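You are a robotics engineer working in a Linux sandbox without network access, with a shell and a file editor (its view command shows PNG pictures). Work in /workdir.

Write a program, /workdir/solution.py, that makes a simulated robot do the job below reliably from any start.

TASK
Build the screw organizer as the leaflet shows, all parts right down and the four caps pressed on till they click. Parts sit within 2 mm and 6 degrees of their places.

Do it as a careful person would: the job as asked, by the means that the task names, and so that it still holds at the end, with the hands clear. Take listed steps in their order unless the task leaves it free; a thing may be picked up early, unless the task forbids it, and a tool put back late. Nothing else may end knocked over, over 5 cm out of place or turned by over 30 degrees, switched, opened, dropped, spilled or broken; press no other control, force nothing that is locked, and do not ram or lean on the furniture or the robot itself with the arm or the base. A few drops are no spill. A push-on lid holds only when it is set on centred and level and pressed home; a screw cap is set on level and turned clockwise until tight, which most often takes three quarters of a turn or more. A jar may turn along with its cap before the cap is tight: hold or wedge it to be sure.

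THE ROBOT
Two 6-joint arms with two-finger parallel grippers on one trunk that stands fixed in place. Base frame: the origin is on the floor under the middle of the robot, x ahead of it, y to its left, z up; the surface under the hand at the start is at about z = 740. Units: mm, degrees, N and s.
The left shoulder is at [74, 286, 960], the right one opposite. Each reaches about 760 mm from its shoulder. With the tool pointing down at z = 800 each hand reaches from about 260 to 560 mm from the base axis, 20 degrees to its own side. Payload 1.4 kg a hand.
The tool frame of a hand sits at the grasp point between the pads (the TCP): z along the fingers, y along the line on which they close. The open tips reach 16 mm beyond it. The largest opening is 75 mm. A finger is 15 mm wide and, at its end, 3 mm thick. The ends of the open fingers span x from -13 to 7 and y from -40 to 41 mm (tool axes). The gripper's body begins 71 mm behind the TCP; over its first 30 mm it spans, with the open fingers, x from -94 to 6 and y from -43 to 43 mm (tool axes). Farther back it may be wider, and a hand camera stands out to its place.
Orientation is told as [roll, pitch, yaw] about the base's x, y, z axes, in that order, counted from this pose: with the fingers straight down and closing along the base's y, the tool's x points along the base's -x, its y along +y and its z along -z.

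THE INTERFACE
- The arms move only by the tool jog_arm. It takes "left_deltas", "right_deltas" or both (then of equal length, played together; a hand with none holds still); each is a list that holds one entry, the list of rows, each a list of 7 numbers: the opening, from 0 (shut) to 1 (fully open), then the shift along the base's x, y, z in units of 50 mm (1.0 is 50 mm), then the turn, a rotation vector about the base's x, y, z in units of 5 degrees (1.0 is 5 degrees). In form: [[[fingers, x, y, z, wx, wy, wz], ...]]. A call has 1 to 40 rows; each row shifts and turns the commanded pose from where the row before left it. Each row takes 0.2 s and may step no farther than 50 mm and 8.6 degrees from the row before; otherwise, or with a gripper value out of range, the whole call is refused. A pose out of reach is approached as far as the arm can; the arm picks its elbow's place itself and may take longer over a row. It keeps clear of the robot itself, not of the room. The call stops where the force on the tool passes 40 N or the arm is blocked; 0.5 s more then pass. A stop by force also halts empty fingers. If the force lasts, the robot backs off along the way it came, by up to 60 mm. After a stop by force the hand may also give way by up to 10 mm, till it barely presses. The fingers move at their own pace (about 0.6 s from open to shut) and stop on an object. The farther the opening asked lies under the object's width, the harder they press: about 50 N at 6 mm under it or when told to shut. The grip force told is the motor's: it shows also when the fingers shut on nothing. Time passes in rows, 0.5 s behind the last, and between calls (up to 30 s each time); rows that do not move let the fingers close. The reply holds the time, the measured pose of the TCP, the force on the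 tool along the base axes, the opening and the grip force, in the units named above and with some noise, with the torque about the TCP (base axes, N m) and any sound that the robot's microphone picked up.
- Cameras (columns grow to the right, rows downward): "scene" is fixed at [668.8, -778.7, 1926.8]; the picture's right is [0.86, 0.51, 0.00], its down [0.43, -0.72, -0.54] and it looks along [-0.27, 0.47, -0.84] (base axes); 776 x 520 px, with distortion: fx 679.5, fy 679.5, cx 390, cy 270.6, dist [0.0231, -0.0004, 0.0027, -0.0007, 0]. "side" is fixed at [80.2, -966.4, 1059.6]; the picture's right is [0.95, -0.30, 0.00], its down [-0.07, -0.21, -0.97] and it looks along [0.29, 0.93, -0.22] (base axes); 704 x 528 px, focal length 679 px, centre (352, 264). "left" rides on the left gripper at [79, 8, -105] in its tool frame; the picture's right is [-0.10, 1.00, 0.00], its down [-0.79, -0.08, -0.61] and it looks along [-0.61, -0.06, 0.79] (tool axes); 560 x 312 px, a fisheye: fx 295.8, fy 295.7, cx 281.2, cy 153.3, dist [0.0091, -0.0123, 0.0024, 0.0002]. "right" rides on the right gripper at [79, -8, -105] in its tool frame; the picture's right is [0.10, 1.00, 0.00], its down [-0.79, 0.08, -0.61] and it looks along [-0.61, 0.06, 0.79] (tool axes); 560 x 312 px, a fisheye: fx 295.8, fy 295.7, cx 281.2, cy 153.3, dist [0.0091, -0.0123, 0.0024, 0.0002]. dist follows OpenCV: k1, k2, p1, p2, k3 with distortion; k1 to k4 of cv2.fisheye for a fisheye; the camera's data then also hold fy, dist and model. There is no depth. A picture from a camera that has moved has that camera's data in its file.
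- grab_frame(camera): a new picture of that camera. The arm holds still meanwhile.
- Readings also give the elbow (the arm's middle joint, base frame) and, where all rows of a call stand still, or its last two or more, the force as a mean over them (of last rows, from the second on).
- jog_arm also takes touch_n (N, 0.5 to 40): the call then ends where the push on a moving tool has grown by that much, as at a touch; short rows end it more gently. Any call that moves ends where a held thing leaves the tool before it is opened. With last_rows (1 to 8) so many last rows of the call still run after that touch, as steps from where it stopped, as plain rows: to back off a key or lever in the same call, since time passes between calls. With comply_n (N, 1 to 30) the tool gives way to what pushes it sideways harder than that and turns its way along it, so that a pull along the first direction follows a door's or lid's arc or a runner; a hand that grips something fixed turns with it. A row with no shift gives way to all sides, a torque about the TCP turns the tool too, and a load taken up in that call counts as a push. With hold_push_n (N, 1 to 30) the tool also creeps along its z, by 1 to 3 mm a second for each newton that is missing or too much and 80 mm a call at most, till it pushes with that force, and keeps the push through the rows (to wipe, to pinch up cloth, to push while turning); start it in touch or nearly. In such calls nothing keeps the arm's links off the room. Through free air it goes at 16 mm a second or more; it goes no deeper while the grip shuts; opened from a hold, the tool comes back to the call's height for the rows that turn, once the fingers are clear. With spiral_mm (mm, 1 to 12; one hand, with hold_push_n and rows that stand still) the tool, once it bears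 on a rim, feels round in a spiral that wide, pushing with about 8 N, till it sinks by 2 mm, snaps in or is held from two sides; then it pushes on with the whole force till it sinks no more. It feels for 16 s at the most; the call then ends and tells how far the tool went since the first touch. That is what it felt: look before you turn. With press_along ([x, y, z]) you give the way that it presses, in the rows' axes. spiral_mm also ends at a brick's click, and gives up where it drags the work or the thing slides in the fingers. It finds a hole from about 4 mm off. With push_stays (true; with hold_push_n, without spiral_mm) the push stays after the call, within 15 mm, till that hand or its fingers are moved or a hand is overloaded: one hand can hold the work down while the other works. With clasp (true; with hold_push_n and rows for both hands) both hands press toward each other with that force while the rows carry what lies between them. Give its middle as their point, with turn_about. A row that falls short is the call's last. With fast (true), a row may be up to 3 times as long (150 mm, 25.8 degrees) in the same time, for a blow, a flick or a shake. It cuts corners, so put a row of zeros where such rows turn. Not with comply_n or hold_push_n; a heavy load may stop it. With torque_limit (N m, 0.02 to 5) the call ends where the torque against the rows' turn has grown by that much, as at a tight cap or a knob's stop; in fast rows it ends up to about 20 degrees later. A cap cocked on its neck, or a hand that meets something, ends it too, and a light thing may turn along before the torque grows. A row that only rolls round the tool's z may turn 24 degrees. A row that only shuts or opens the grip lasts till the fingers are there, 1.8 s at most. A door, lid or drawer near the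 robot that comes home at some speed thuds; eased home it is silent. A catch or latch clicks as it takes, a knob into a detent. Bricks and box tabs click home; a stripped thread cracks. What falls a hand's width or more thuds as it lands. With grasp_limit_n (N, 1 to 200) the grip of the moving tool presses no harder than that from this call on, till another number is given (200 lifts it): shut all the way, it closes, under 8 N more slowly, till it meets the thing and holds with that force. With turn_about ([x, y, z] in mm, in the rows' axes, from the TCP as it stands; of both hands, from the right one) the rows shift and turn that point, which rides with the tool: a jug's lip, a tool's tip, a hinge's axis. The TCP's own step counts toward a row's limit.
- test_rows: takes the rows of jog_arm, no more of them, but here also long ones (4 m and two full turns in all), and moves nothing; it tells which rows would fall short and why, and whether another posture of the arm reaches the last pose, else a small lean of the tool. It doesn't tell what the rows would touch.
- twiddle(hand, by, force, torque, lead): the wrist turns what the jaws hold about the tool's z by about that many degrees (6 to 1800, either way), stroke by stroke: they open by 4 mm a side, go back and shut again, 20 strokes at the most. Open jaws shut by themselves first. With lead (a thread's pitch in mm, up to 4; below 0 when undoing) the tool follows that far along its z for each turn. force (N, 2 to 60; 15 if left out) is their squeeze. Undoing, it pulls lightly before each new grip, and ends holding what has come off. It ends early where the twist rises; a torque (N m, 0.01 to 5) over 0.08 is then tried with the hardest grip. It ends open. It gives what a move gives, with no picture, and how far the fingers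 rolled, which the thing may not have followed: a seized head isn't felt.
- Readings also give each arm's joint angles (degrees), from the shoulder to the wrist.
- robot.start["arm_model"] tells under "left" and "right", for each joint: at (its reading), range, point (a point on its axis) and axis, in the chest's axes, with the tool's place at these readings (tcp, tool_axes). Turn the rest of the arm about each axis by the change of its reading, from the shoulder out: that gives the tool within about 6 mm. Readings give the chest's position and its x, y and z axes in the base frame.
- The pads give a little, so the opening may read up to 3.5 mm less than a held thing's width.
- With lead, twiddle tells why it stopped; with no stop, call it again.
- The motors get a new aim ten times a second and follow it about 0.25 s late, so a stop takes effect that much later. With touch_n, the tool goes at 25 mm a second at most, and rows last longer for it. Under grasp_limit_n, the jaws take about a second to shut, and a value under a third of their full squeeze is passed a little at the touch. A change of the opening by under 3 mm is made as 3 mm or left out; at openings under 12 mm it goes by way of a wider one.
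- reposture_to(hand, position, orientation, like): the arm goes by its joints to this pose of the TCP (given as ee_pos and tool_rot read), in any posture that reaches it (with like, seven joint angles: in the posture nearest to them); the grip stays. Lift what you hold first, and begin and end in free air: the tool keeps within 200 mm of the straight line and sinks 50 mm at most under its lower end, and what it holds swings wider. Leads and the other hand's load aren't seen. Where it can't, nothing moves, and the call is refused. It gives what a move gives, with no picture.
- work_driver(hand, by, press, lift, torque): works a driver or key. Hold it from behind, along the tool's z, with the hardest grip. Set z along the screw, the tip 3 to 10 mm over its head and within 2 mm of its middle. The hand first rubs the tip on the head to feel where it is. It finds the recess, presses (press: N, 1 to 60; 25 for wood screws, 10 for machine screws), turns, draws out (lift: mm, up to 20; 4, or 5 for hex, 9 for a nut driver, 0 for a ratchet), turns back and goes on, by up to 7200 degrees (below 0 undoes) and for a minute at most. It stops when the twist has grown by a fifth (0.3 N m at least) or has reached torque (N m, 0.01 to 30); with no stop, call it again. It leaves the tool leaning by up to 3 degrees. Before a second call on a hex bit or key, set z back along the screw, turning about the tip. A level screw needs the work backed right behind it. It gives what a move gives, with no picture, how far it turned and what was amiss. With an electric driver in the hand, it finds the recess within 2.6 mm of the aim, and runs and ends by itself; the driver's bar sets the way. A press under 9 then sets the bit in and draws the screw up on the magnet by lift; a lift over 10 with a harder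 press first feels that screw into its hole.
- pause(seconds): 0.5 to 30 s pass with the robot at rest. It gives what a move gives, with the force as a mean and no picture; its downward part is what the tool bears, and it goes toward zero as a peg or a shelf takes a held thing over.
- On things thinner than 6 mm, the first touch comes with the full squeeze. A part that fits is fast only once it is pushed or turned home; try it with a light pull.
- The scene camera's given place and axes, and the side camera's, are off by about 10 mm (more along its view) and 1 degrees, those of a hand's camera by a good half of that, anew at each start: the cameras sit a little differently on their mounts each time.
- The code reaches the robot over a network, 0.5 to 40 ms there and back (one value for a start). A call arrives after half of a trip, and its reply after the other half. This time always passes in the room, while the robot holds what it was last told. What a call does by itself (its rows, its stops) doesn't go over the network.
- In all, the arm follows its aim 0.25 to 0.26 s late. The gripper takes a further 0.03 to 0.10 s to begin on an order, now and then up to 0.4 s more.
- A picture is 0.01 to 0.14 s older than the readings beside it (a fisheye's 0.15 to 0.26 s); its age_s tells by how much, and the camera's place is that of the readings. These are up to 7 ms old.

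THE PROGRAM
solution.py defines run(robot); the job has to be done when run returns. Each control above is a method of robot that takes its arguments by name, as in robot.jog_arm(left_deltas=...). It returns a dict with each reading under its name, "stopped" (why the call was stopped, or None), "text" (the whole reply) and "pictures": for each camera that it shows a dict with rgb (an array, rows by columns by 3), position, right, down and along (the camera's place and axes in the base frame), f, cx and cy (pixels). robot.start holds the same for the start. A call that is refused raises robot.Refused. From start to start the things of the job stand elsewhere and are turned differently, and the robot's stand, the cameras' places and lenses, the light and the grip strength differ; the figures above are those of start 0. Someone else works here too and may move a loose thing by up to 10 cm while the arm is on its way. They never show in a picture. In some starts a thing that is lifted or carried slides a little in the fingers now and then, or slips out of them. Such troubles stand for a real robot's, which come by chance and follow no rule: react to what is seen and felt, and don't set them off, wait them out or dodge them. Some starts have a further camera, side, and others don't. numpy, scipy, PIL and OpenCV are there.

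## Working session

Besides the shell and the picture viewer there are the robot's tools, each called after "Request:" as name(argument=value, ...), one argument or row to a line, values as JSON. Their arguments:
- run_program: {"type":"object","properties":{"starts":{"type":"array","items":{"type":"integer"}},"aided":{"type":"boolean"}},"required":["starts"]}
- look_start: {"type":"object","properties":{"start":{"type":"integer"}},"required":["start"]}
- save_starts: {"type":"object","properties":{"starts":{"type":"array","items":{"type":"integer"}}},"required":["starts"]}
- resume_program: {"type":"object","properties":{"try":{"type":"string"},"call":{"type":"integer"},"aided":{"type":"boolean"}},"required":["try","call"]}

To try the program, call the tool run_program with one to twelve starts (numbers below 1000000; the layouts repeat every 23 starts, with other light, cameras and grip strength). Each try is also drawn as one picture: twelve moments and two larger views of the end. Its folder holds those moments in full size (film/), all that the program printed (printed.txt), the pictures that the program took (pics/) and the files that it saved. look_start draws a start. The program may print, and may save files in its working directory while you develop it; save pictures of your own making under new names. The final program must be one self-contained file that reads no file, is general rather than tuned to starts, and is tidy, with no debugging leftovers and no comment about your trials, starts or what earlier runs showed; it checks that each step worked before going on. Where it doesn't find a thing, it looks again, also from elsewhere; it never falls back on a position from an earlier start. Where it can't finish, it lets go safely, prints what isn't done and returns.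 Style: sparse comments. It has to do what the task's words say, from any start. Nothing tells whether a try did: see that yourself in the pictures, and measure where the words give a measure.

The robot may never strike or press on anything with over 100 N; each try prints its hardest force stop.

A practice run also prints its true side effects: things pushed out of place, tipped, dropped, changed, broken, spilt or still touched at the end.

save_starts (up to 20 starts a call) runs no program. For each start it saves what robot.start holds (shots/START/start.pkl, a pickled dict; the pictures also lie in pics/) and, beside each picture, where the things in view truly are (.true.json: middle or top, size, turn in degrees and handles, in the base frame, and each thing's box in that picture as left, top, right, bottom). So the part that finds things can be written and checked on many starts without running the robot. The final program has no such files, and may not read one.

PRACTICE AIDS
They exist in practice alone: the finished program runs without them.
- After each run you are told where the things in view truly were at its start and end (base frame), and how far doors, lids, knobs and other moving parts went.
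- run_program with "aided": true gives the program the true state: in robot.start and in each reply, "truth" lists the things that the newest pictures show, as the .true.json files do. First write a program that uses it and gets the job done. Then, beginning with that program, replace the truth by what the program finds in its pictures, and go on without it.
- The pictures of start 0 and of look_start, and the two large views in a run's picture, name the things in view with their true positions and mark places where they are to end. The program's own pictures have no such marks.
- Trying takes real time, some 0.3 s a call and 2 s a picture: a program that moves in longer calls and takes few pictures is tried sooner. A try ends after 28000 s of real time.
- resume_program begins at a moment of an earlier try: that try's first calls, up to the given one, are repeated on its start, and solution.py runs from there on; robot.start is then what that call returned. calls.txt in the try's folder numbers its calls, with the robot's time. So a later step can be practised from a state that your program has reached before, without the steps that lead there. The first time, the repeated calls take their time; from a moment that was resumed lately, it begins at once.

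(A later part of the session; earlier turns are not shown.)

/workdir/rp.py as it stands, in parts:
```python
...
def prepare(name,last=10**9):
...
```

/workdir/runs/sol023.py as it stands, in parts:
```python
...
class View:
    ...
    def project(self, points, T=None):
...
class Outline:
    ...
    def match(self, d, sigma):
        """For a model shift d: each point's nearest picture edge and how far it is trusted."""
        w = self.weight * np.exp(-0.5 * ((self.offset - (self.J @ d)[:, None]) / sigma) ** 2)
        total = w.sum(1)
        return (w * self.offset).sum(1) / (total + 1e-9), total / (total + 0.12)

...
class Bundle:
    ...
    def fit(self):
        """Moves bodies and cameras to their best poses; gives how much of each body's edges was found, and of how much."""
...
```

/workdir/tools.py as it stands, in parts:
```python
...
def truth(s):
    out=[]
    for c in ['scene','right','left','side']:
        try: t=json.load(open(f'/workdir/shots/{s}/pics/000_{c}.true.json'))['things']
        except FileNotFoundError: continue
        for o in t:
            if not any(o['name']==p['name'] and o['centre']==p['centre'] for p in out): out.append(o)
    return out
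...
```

```bash
cd /workdir && cat src/e_scene.py src/g_room.py
```

```text
# ---------------------------------------------------------------- what is where

def match_kit(view, bodies, yaws, reach):
    """Slides a drawing of the kit over the picture as laid onto the table. Gives the score and the kit's offset."""
    step, weights, start = 5, np.array([3, 2, 0.6]), view.T
    sizes = np.array([135, 435])
    best = -1, np.eye(4)
    for yaw in yaws:
        view.T = turn(Z, -yaw) @ start
        xs, ys = (np.arange(-n, n + 1, step) for n in sizes)
        material = Hits(bodies, view.eye, unit(grid(xs, ys, [20]) - view.eye)).material
        drawing = np.float32(LIT[np.where(material == UNKNOWN, TABLE, material)] * weights).reshape(len(xs), -1, 3)
        xs, ys = (np.arange(-n, n + 1, step) for n in sizes + reach)
        pixels = view.project(grid(xs, ys, [20]))
        seen = view.shows(pixels) & (Hits(view.blockers, view.eye, unit(grid(xs, ys, [20]) - view.eye)).body < 0)
        laid = np.clip(view.tint(pixels), -1.2, 1.2) * weights
        laid, seen = np.float32(laid * seen[:, None]).reshape(len(xs), -1, 3), np.float32(seen).reshape(len(xs), -1)

        def total(a, b):
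            return cv2.matchTemplate(a, np.ascontiguousarray(b), cv2.TM_CCORR)

        ones = np.ones(drawing.shape[:2], np.float32)
        n = total(seen, ones) + 1
        a = np.stack([total(np.ascontiguousarray(laid[..., c]), ones) for c in range(3)], -1)
        b = np.stack([total(seen, drawing[..., c]) for c in range(3)], -1)
        score = (total(laid, drawing) - (a * b).sum(-1) / n) / np.sqrt(
            (total((laid ** 2).sum(-1), ones) - (a * a).sum(-1) / n + 50)
            * (total(seen, (drawing ** 2).sum(-1)) - (b * b).sum(-1) / n + 50))
        i, j = np.unravel_index(score.argmax(), score.shape)
        if score[i, j] > best[0]:
            best = score[i, j], turn(Z, yaw) @ pose([i * step - reach, j * step - reach, 0])
    view.T = start
    return best


class Trouble(Exception):
    """A step did not work."""


class Stopped(Trouble):
    """The robot cut a move short."""


class Scene:
    """The arms, the parts and the cameras, all placed in the kit's frame."""

    def __init__(self, robot):
        self.robot = robot
        self.arms = [Arm(robot, hand) for hand in ('left', 'right')]
        self.arms[0].other, self.arms[1].other = self.arms[::-1]
        self.parts = [Part(kind, T) for kind in ORDER for T in kind.stock or [None] * len(kind.sites)]
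        self.mounts, self.placed_at, self.slid = {}, {}, np.eye(4)

    @property
    def kit(self):
        """The kit's pose in the robot's base frame, as a hand's readings would tell it."""
        arm = self.arms[0]
        T, q = inv(arm.model.stand), parked(arm)
        return nudge(T, gap(arm.chain.tool(q), T @ arm.model.tool(q)) * [1, 1, 1, 0, 0, 0])

    @property
    def clicks(self):
        return sum(arm.clicks for arm in self.arms)

    @property
    def done(self):
        return sum(part.home for part in self.parts)

    @property
    def loose(self):
        return [p for p in self.parts if p.T is not None and p.site is None and not p.held]

    def bodies(self, *but):
        return KIT + [p for p in self.parts if p.T is not None and p not in but]

    def _landmarks(self):
        """What a camera is placed by, and what may hide it."""
        loose = [p for p in self.parts if p.T is not None and not (p.home or p.kind.stock and p.certain and not p.fails)]
        return self.bodies(*loose), loose

    def _grab(self, name):
        view = View(self.robot.grab_frame(camera=name)['pictures'][name])
        view.name = name
        return view

    def _put(self, view, T):
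        view.T = T
        view.blockers = self.arms[0].bodies() + self.arms[1].bodies()

    def find_kit(self):
        """Finds the kit in the fixed cameras' pictures, and those cameras by the kit."""
        marks, _ = self._landmarks()
        for name in ('scene', 'side'):
            if name not in self.robot.start['pictures'] or name in self.mounts:
                continue
            view = self._grab(name)
            kit = self.arms[0].model.kit
            self._put(view, inv(kit) @ view.told)
            score, offset = match_kit(view, marks, range(-30, 31, 5), 80 if self.mounts else 350)
            view.T = inv(offset) @ view.T
            view.tune(marks)
            L = lever(np.zeros(3), view.eye)
            cov = L @ spread(6, (1, 1, 2.5)) @ L.T + spread((10, 10, 15), 0.05)
            if fit_camera(view, view.T, cov, marks, [], (14, 6, 3, 2), 600).quality > 0.42 and score > 0.4:
                if not self.mounts:
                    self.arms[0].model.kit = self.arms[1].model.kit = kit @ offset
                self.mounts[name] = view.T
        return bool(self.mounts)

    def follow_kit(self):
        """Looks whether the kit has slid on the table, and if so tells all places anew."""
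        (name, mount), (marks, loose) = next(iter(self.mounts.items())), self._landmarks()
        view, = self.shoot(name)
        L, ends = lever(np.zeros(3), view.eye), grid(span(115), span(415), [0])
        cov = L @ spread((4, 4, 0.05), (0.01, 0.01, 0.6)) @ L.T + spread(0.01, 0.001)
        fit = fit_camera(view, mount, cov, marks, loose, (6, 3, 2))
        if fit.quality < 0.55:
            view.T = mount
            start = inv(match_kit(view, marks, range(-15, 16, 3), 110)[1]) @ mount
            fit = max(fit, fit_camera(view, start, cov * 2, marks, loose, (10, 5, 3, 2), 300), key=lambda fit: fit.score)
        d = gap(mount @ inv(fit.T), np.eye(4)) * [1, 1, 0, 0, 0, 1]
        offset = pose(d[:3], d[3:])
        note('kit', d / np.repeat([1, DEG], 3), 'q %.2f n %d' % (fit.quality, fit.count))
        if fit.quality > 0.42 and norm(move(offset, ends) - ends).max() > 2:
            note('KIT SLID')
            self.mounts = {name: inv(offset) @ T for name, T in self.mounts.items()}
            self.slid, self.placed_at = self.slid @ offset, {}
            for part in self.parts:
                if part.T is not None and on_table(part):
                    part.T, part.views = inv(offset) @ part.T, []
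            for arm in self.arms:
                arm.model.slide(offset)
                arm.take(arm.read)

    def shoot(self, *cameras):
        """New pictures from hands or named fixed cameras, each with its camera placed."""
        views = [self._grab(getattr(camera, 'hand', camera)) for camera in cameras]
        for camera, view in zip(cameras, views):
            if isinstance(camera, Arm):
                self._place(camera, view)
            else:
                self._put(view, self.mounts[camera])
                view.tune(self.bodies())
        return views

    def _place(self, arm, view):
        model, (marks, loose) = arm.model, self._landmarks()
        moved = abs(arm.read - self.placed_at.get(arm, np.inf)).max() > 0.01 * DEG
        view.T = arm.tool @ model.mount()
        if moved and arm.part is None:
            self._fit_fingers(arm, view)
        T, cov, J = model.predict(lambda x: model.links(arm.q, x)[3] @ model.mount(x))
        self._put(view, T)
        view.tune(marks + loose)
        doubt = view.doubt(cov)
        starts = [(T, doubt)]
        if doubt > 10:
            starts += [(inv(match_kit(view, marks, range(-6, 7, 3), 60)[1]) @ T, 8), (T, doubt / 2)]
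        view.fit = max((fit_camera(view, T, cov, marks, loose, *stages_for(pixels), start) for start, pixels in starts),
                       key=lambda fit: fit.score)
        view.placed = view.fit.quality > 0.45 and view.fit.count > 20 * min(doubt, 10)
        if view.placed:
            view.T, view.cov = view.fit.T, view.fit.cov
            if moved:
                model.update(T, cov, J, view.fit)
            note('    cam', arm.hand, gap(view.T, T) / np.repeat([1, DEG], 3), 'q %.2f n %d' % (view.fit.quality, view.fit.count))
            self.placed_at[arm] = arm.read
            arm.take(arm.read)
            view.tune(marks + loose)
        else:
            note('    cam LOST', arm.hand, 'q %.2f n %d' % (view.fit.quality, view.fit.count))
            view.T, view.cov = T, cov

    def _fit_fingers(self, arm, view):
        """Refines the camera's place on the hand by the fingers' outline."""
        T, cov, J = arm.model.predict(lambda x: view.T @ inv(arm.model.mount(x)))
        doubt = np.sqrt(np.trace(cov[:3, :3])) * 1.5
        if doubt > 0.6 and abs(arm.opening - arm.asked) < 2:
            cov = cov + spread(0.5, 0.3)
            fit = fit_bodies(lambda T: gripper(T, min(arm.asked, 74.4), FINGER_SEEN)[:2], T, cov, [view], self.bodies(),
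                             *stages_for(doubt + 1))
            if fit.quality > 0.5:
                arm.model.update(T, cov, J, fit)


# ---------------------------------------------------------------- moving without touching anything

LEAFLET_X, BEAM_X, BEAM_TOP = 186, 168, 120
LEAST_BEND, SHOULDER_X = 20 * DEG, 130
HANDS_APART, LIMBS_APART, BACK_OFF = 32, 52, 50
NOBODY = (np.full((1, 3), 1e4),) * 3


class Room:
    """The height of all that stands on and round the table, on a millimetre grid, widened by several margins."""

    HALF = np.array([420, 600])

    def __init__(self, bodies, kit, slid):
        self.kit = kit
        cells = np.ogrid[-self.HALF[0]:self.HALF[0] + 1, -self.HALF[1]:self.HALF[1] + 1]
        ahead, x, y = (np.float32(row[0] * cells[0] + row[1] * cells[1] + row[3]) for row in (kit[0], slid[0], slid[1]))
        leaflet = np.clip((x - LEAFLET_X) * 2, 0, 250) * (abs(y) < 250)
        height = np.float32(functools.reduce(np.maximum, [
            BEAM_TOP * (ahead < BEAM_X), leaflet, 2000 * (x > 395), 165 * (y > 475) * (x > -165), 70 * (y < -440)]))
        for body in bodies:
            for piece in body.solid.adds:
                corners = move(body.T, piece.corners)
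                cells = np.clip(np.round(corners[:, :2] + self.HALF), 0, 2 * self.HALF).astype(np.int32)
                low, high = cells.min(0), cells.max(0) + 1
                patch = np.zeros(high - low, np.float32)
                cv2.fillConvexPoly(patch, cv2.convexHull((cells - low)[:, ::-1].copy()), float(corners[:, 2].max()))
                area = height[low[0]:high[0], low[1]:high[1]]
                np.maximum(area, patch, out=area)
        self.maps = {r: cv2.dilate(height, cv2.getStructuringElement(cv2.MORPH_ELLIPSE if r < 6 else cv2.MORPH_RECT,
                                                                     (2 * r + 1,) * 2)) for r in (2, 5, 9, 18)}

    def above(self, points, margin):
        """How far the lowest of each set of points lies above what is within a margin of it."""
        cells = np.clip(points[..., :2] + self.HALF + 0.5, 0, 2 * self.HALF).astype(np.int32)
        return (points[..., 2] - self.maps[margin][cells[..., 0], cells[..., 1]]).min(-1)

    def ahead(self, points):
        """How far the nearest of each set of points lies in front of the robot's shoulders."""
        return move(self.kit, points)[..., 0].min(-1) - SHOULDER_X


class Mover:
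    """Routes and viewpoints for the arms."""

    def __init__(self, scene):
        self.scene, self.rooms = scene, {}

    def room(self, *but):
        return self.room_of([b for b in self.scene.bodies(*but) if not getattr(b, 'held', False)])

    def room_of(self, bodies):
        key = np.round([b.T for b in bodies] + [self.scene.kit / 30], 1).tobytes()
        if key not in self.rooms:
            self.rooms = {**dict(list(self.rooms.items())[-2:]), key: Room(bodies, self.scene.kit, self.scene.slid)}
        return self.rooms[key]

    @staticmethod
    def cloud(arm, q):
        """Points on the fingers, on the hand with its load as that may slide and swing, and on the arm."""
        fingers, hand, limbs = arm.points(q, arm.gape)
        if arm.part is not None:
            load = np.vstack(move(turn(Y, span(6)) @ arm.grip, arm.part.solid.skin(12)))
            hand = np.concatenate([hand, move(arm.model.tool(q), load) - 6 * Z], -2)
        return fingers, hand, limbs

    def spare(self, arm, q, others=None):
        """Millimetres to spare beyond the margins for free travel, at each posture. others: the other arm's cloud."""
        fingers, hand, limbs = self.cloud(arm, q)
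        room = self.room()
        spare = np.min([room.above(fingers, 9) - 10, room.above(hand, 18) - 12, room.above(limbs, 18) - 15,
                        room.ahead(fingers), room.ahead(hand)], 0)
        ok = spare > -20
        spare[ok] = np.minimum(spare[ok], between((fingers[ok, ::3], hand[ok], limbs[ok]),
                                                  others or self.cloud(arm.other, arm.other.q)))
        return spare

    def route(self, arm, goal):
        """Joint waypoints to a posture, or None."""
        def raised(q, mm):
            return arm.model.rough(shift(Z, mm) @ arm.model.tool(q), LEAST_BEND)

        def length(way):
            return norm(np.diff([arm.q, *way], axis=0) * [2, 2, 2, 1, 1, 0.6]).sum()

        ends = np.minimum(self.spare(arm, np.array([arm.q, goal])), 0)
        ups = [[[]] + [[raised(q, mm)] for mm in (50, 110)] for q in (arm.q, goal)]
        middles = [[]] + [[np.r_[swing, parked(arm)[1:4], q[4:] * k]] for q in (arm.q, goal) for k in (0, 1)
                          for swing in (arm.q[0], goal[0], parked(arm)[0])]
        ways = [a + m + b + [goal] for a in ups[0] for b in ups[1] for m in middles]
        ways.sort(key=length)
        wild = (arm.q + goal) / 2 + RANDOM.normal(size=(80, 6)) * 30 * DEG
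        ways += sorted([ups[0][1] * (k % 2) + [q] + ups[1][1] * (k % 2) + [goal] for k, q in enumerate(wild)], key=length)
        for way in ways:
            if len(way) > 1 and arm.chain.room(np.array(way[:-1])).min() < 2:
                continue
            path = interpolate([arm.q, *way], 1.5)
            gone = [np.r_[0, np.cumsum(abs(np.diff(p, axis=0)).max(1))] / DEG for p in (path, path[::-1])]
            least = np.minimum(np.where(gone[0] < 12, ends[0], 0), np.where(gone[1][::-1] < 12, ends[1], 0)) - 1.5
            if all((self.spare(arm, path[k::4]) > least[k::4]).all() for k in (1, 3, 0, 2) if k < len(path)):
                return way

    def go(self, arm, goal):
        """Travels to a posture; the other arm makes way if it has to."""
        self.make_way(arm, goal[None])
        if not self.try_go(arm, goal):
            self.park(arm.other)
            if not self.try_go(arm, goal):
                raise Trouble(f'no free way for the {arm.hand} arm')

    def try_go(self, arm, goal):
        if abs(goal - arm.q).max() < 0.3 * DEG:
            return True
        way = self.route(arm, goal)
        if way is not None:
            arm.travel(way)
        return way is not None

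    def park(self, arm):
        if abs(arm.q - parked(arm)).max() > 5 * DEG and not self.try_go(arm, parked(arm)):
            raise Trouble(f'no free way back for the {arm.hand} arm')

    def make_way(self, arm, q):
        """Parks the other arm if it is too near to some postures."""
        if between(self.cloud(arm, q), self.cloud(arm.other, arm.other.q)).min() < 0:
            self.park(arm.other)

    def separate(self, arm):
        """Takes an empty hand a little away from the other arm, if it is too near to it."""
        others = self.cloud(arm.other, arm.other.q)
        if distance(self.cloud(arm, arm.q[None])[0], np.vstack(others[:2]))[0] < 20:
            arm.line(self.clear(arm, arm.tool, -arm.tool[:3, 2], BACK_OFF))
        elif between(self.cloud(arm, arm.q[None]), others)[0] < -8:
            q = arm.q + RANDOM.normal(size=(150, 6)) * 3 * DEG * np.linspace(0, 1, 150)[:, None]
            own = self.spare(arm, q, NOBODY)
            q = q[(own >= min(own[0], 0)) & (arm.chain.room(q) >= min(arm.chain.room(arm.q), 2))]
            arm.travel([q[between(self.cloud(arm, q), others).argmax()]])

    def clear(self, arm, T, way, least=15):
        """The nearest tool pose along a way from T from which the arm may travel freely."""
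        q = arm.model.rough(shift(way, np.arange(least, least + 100, 5)) @ T, LEAST_BEND)
        count = max(np.cumprod(arm.chain.room(q) > 1).sum(), 1)
        return arm.model.tool(q[np.minimum(self.spare(arm, q[:count], NOBODY), 2).argmax()])

    def come(self, arm, T, way, least=15, beyond=0):
        """Travels to where a straight move to the tool pose T, or beyond it, can begin, and gives that pose."""
        start, end = self.clear(arm, T, way, least), shift(way, -beyond) @ T
        self.make_way(arm, arm.model.rough(nudge(end, np.outer(np.linspace(0, 1, 5), gap(start, end))), LEAST_BEND))
        self.go(arm, arm.model.solve(start))
        return start

    def approach(self, arm, T):
        """Travels to a tool pose close to the other hand, the last of the way along the fingers."""
        backs = T @ shift(Z, -np.arange(0, 100, 10))
        q = arm.model.rough(backs)
        count = max(np.cumprod(arm.chain.room(q) > 1).sum(), 1)
        k = np.minimum(self.spare(arm, q[:count]), 2).argmax()
        if not self.try_go(arm, arm.model.solve(backs[k])):
            raise Trouble('no free way to the other hand')
        if k:
            arm.line(T)

    def leave(self, arm, way, least=15):
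        return arm.line(self.clear(arm, arm.tool, way, least), 60)

    def vantages(self, arm, target, distances, elevations, cost, count, others=None):
        """Free postures from which the hand's camera looks at a point, cheapest first, with the camera's poses."""
        n = 6000
        up, around = RANDOM.uniform(*elevations, n) * DEG, RANDOM.uniform(0, 2 * np.pi, n)
        back = np.stack([np.cos(up) * np.cos(around), np.cos(up) * np.sin(around), np.sin(up)], 1)
        cameras = frame(RANDOM.normal(size=(n, 3)) - Z * 2 * np.cos(up)[:, None], -back,
                        target + back * RANDOM.uniform(*distances, (n, 1)))
        cameras = cameras @ pose(w=RANDOM.uniform((-19, -12, 0), (-11, 12, 0), (n, 3)) * DEG)
        q = arm.model.rough(cameras @ inv(arm.model.mount()))
        ok = arm.chain.room(q) > 6
        q, cameras = q[ok], cameras[ok]
        order = np.argsort(cost(q, cameras) + norm(q - arm.q) * 0.15)
        found = []
        for k in batches(order[:600], 40):
            found += list(k[self.spare(arm, q[k], others) > 3])
            if len(found) >= count:
                break
        return q[found[:count]], cameras[found[:count]]


def distance(sets, others):
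    """The least distance of each set of points from some others, up to 80 mm."""
    others = others.reshape(-1, 3)
    near = ((sets > others.min(0) - 80) & (sets < others.max(0) + 80)).all(-1)
    gaps = np.full(near.shape, 80.0)
    if near.any():
        gaps[near] = np.minimum(cKDTree(others).query(sets[near], distance_upper_bound=80)[0], 80)
    return gaps.min(-1)


def between(own, other):
    """Millimetres to spare between one arm's clouds and all of the other arm's."""
    hand, other_hand = np.concatenate(own[:2], -2), np.concatenate(other[:2], -2)
    return np.min([distance(hand, other_hand) - HANDS_APART, distance(own[2], other_hand) - LIMBS_APART,
                   distance(np.concatenate([hand, own[2]], -2), other[2]) - LIMBS_APART], 0)


def parked(arm):
    return np.array([arm.side * 22, 0, 92, 72, 0, 0]) * DEG
```

```bash
cd /workdir && cat > t96.py <<'EOF'
from rp import *
G,rob,go=prepare('023_start112')
rec=[]
old=G['Looker'].inspect
def ins(self,part):
    rec.append(('before',rob.n,part.kind.name,part.T.copy(),list(part.views)))
    old(self,part)
G['Looker'].inspect=ins
os_=G['Part'].settle
def st(self,fit,views):
    os_(self,fit,views); rec.append(('settle',rob.n,self.kind.name,fit.T.copy(),list(views),fit.quality))
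    print(rob.n,self.kind.name,fit.T[:3,3],fit.T[:3,2],'%.2f'%fit.quality,fit.count,self.certain)
G['Part'].settle=st
sc=[]
oi=G['Scene'].__init__
def ini(self,r): oi(self,r); sc.append(self)
G['Scene'].__init__=ini
go()
import pickle
def slim(v): return dict(smooth=v.smooth,T=v.T,size=v.size,f=v.f,c=v.c,fisheye=v.fisheye,k=v.k,cast=v.cast,cov=v.cov,name=v.name,robot=[b.T for b in v.robot])
Outline,Body=G['Outline'],G['Body']
def overlay(v,B,k=3):
    im=cv2.resize(np.clip(v.smooth*1.3,0,255).astype(np.uint8),None,fx=k,fy=k,interpolation=cv2.INTER_CUBIC)
    o=Outline(v,B,G['KIT'],v.eye,2,1.5); t,w=o.match(np.zeros(6),0.8)
    for u,ww in zip(o.pixels,w): cv2.circle(im,tuple(np.round(((u+.5)*k-.5)*16).astype(int)),12,(0,255,0) if ww>.5 else (255,0,255),-1,cv2.LINE_AA,4)
    c=v.project(B[0].T[:3,3][None])[0]; x,y=np.clip(c-60,0,v.size-120).astype(int); return im[y*k:(y+120)*k,x*k:(x+120)*k]
rows=[]
for r in rec:
    if r[0]=='settle' and r[2]=='corner post' and r[5]<0.6:
        vs=G['seeing'](r[4],G['POST'],r[3],5); ims=[overlay(v,[Body(G['POST'].solid,r[3])]) for v in vs]; ims+=[0*ims[0]]*(5-len(ims)); rows.append(np.hstack(ims))
cv2.imwrite('/workdir/v/a.png',np.vstack(rows[:5])[...,::-1])
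EOF
time python t96.py; python - <<'EOF'
import sys; sys.path.insert(0,'/workdir')
from tools import *
for o in truth(20):
    if 'post' in o['name'] or 'cap' in o['name']: print(o)
EOF
```

```text
24 cap [  29.09 -168.18   24.61] [0. 0. 1.] 0.84 304.0 True
24 corner post [ 29.26 167.81  44.78] [ 0. -0.  1.] 0.79 333.0 True
24 corner post [-162.02  -44.78   35.28] [-0. -0.  1.] 0.80 280.0 True
24 cap [ -57.91 -200.39   21.68] [ 0.08 -0.55  0.83] 0.71 270.0 False
24 cap [138.56 -82.05  13.09] [ 0.55 -0.05  0.84] 0.81 385.5 True
24 corner post [142.24 211.89  34.72] [-0.  0.  1.] 0.81 165.0 True
24 cap [-152.73 -119.96   12.34] [-0.28 -0.01  0.96] 0.58 215.0 False
24 corner post [-161.86 -145.48   14.51] [-0.49 -0.87 -0.03] 0.41 281.0 False
26 corner post [-166.2  -153.78   21.39] [-0.46 -0.89 -0.05] 0.34 415.5 False
28 corner post [-175.15 -171.48   34.9 ] [0. 0. 1.] 0.37 596.0 False
30 corner post [-162.98 -175.     38.57] [ 0.11 -0.03 -0.99] 0.36 731.5 False
32 corner post [-158.06 -175.93   35.63] [ 0. -0. -1.] 0.44 758.0 False
34 cap [ -58.12 -200.68   22.33] [ 0.07 -0.56  0.83] 0.76 305.0 True
36 cap [-153.06 -120.02   13.56] [-0. -0.  1.] 0.62 296.0 False
{'name': 'corner post', 'centre': [370.0, -391.0, 775.0], 'size': [24.0, 24.0, 70.0], 'yaw': -85.0, 'tilt': 0, 'foot_top_z': [740.0, 810.0], 'box': [330, 385, 355, 423]}
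{'name': 'corner post', 'centre': [383.0, -265.0, 775.0], 'size': [24.0, 24.0, 70.0], 'yaw': -46.0, 'tilt': 0, 'foot_top_z': [740.0, 810.0], 'box': [294, 326, 316, 359]}
{'name': 'corner post', 'centre': [574.0, -52.0, 785.0], 'size': [24.0, 24.0, 70.0], 'yaw': -90.0, 'tilt': 0, 'foot_top_z': [750.0, 820.0], 'box': [319, 193, 339, 226]}
{'name': 'corner post', 'centre': [687.0, -8.0, 775.0], 'size': [24.0, 24.0, 70.0], 'yaw': 126.0, 'tilt': 0, 'foot_top_z': [740.0, 810.0], 'box': [356, 160, 372, 194]}
{'name': 'post cap', 'centre': [392.0, -340.0, 751.0], 'size': [30.0, 30.0, 22.0], 'yaw': -68.0, 'tilt': 0, 'foot_top_z': [740.0, 762.0], 'box': [327, 371, 346, 391]}
{'name': 'post cap', 'centre': [487.0, -419.0, 760.0], 'size': [30.0, 30.0, 22.0], 'yaw': -94.0, 'tilt': 34, 'foot_top_z': [741.0, 778.0], 'box': [405, 372, 425, 392]}
{'name': 'post cap', 'centre': [574.0, -388.0, 762.0], 'size': [30.0, 30.0, 22.0], 'yaw': -90.0, 'tilt': 0, 'foot_top_z': [751.0, 773.0], 'box': [434, 329, 454, 348]}
{'name': 'post cap', 'centre': [682.0, -302.0, 751.0], 'size': [30.0, 30.0, 22.0], 'yaw': 27.0, 'tilt': 34, 'foot_top_z': [730.0, 771.0], 'box': [449, 271, 467, 286]}
real	1m52.040s
user	1m50.727s
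sys	0m0.484s
```

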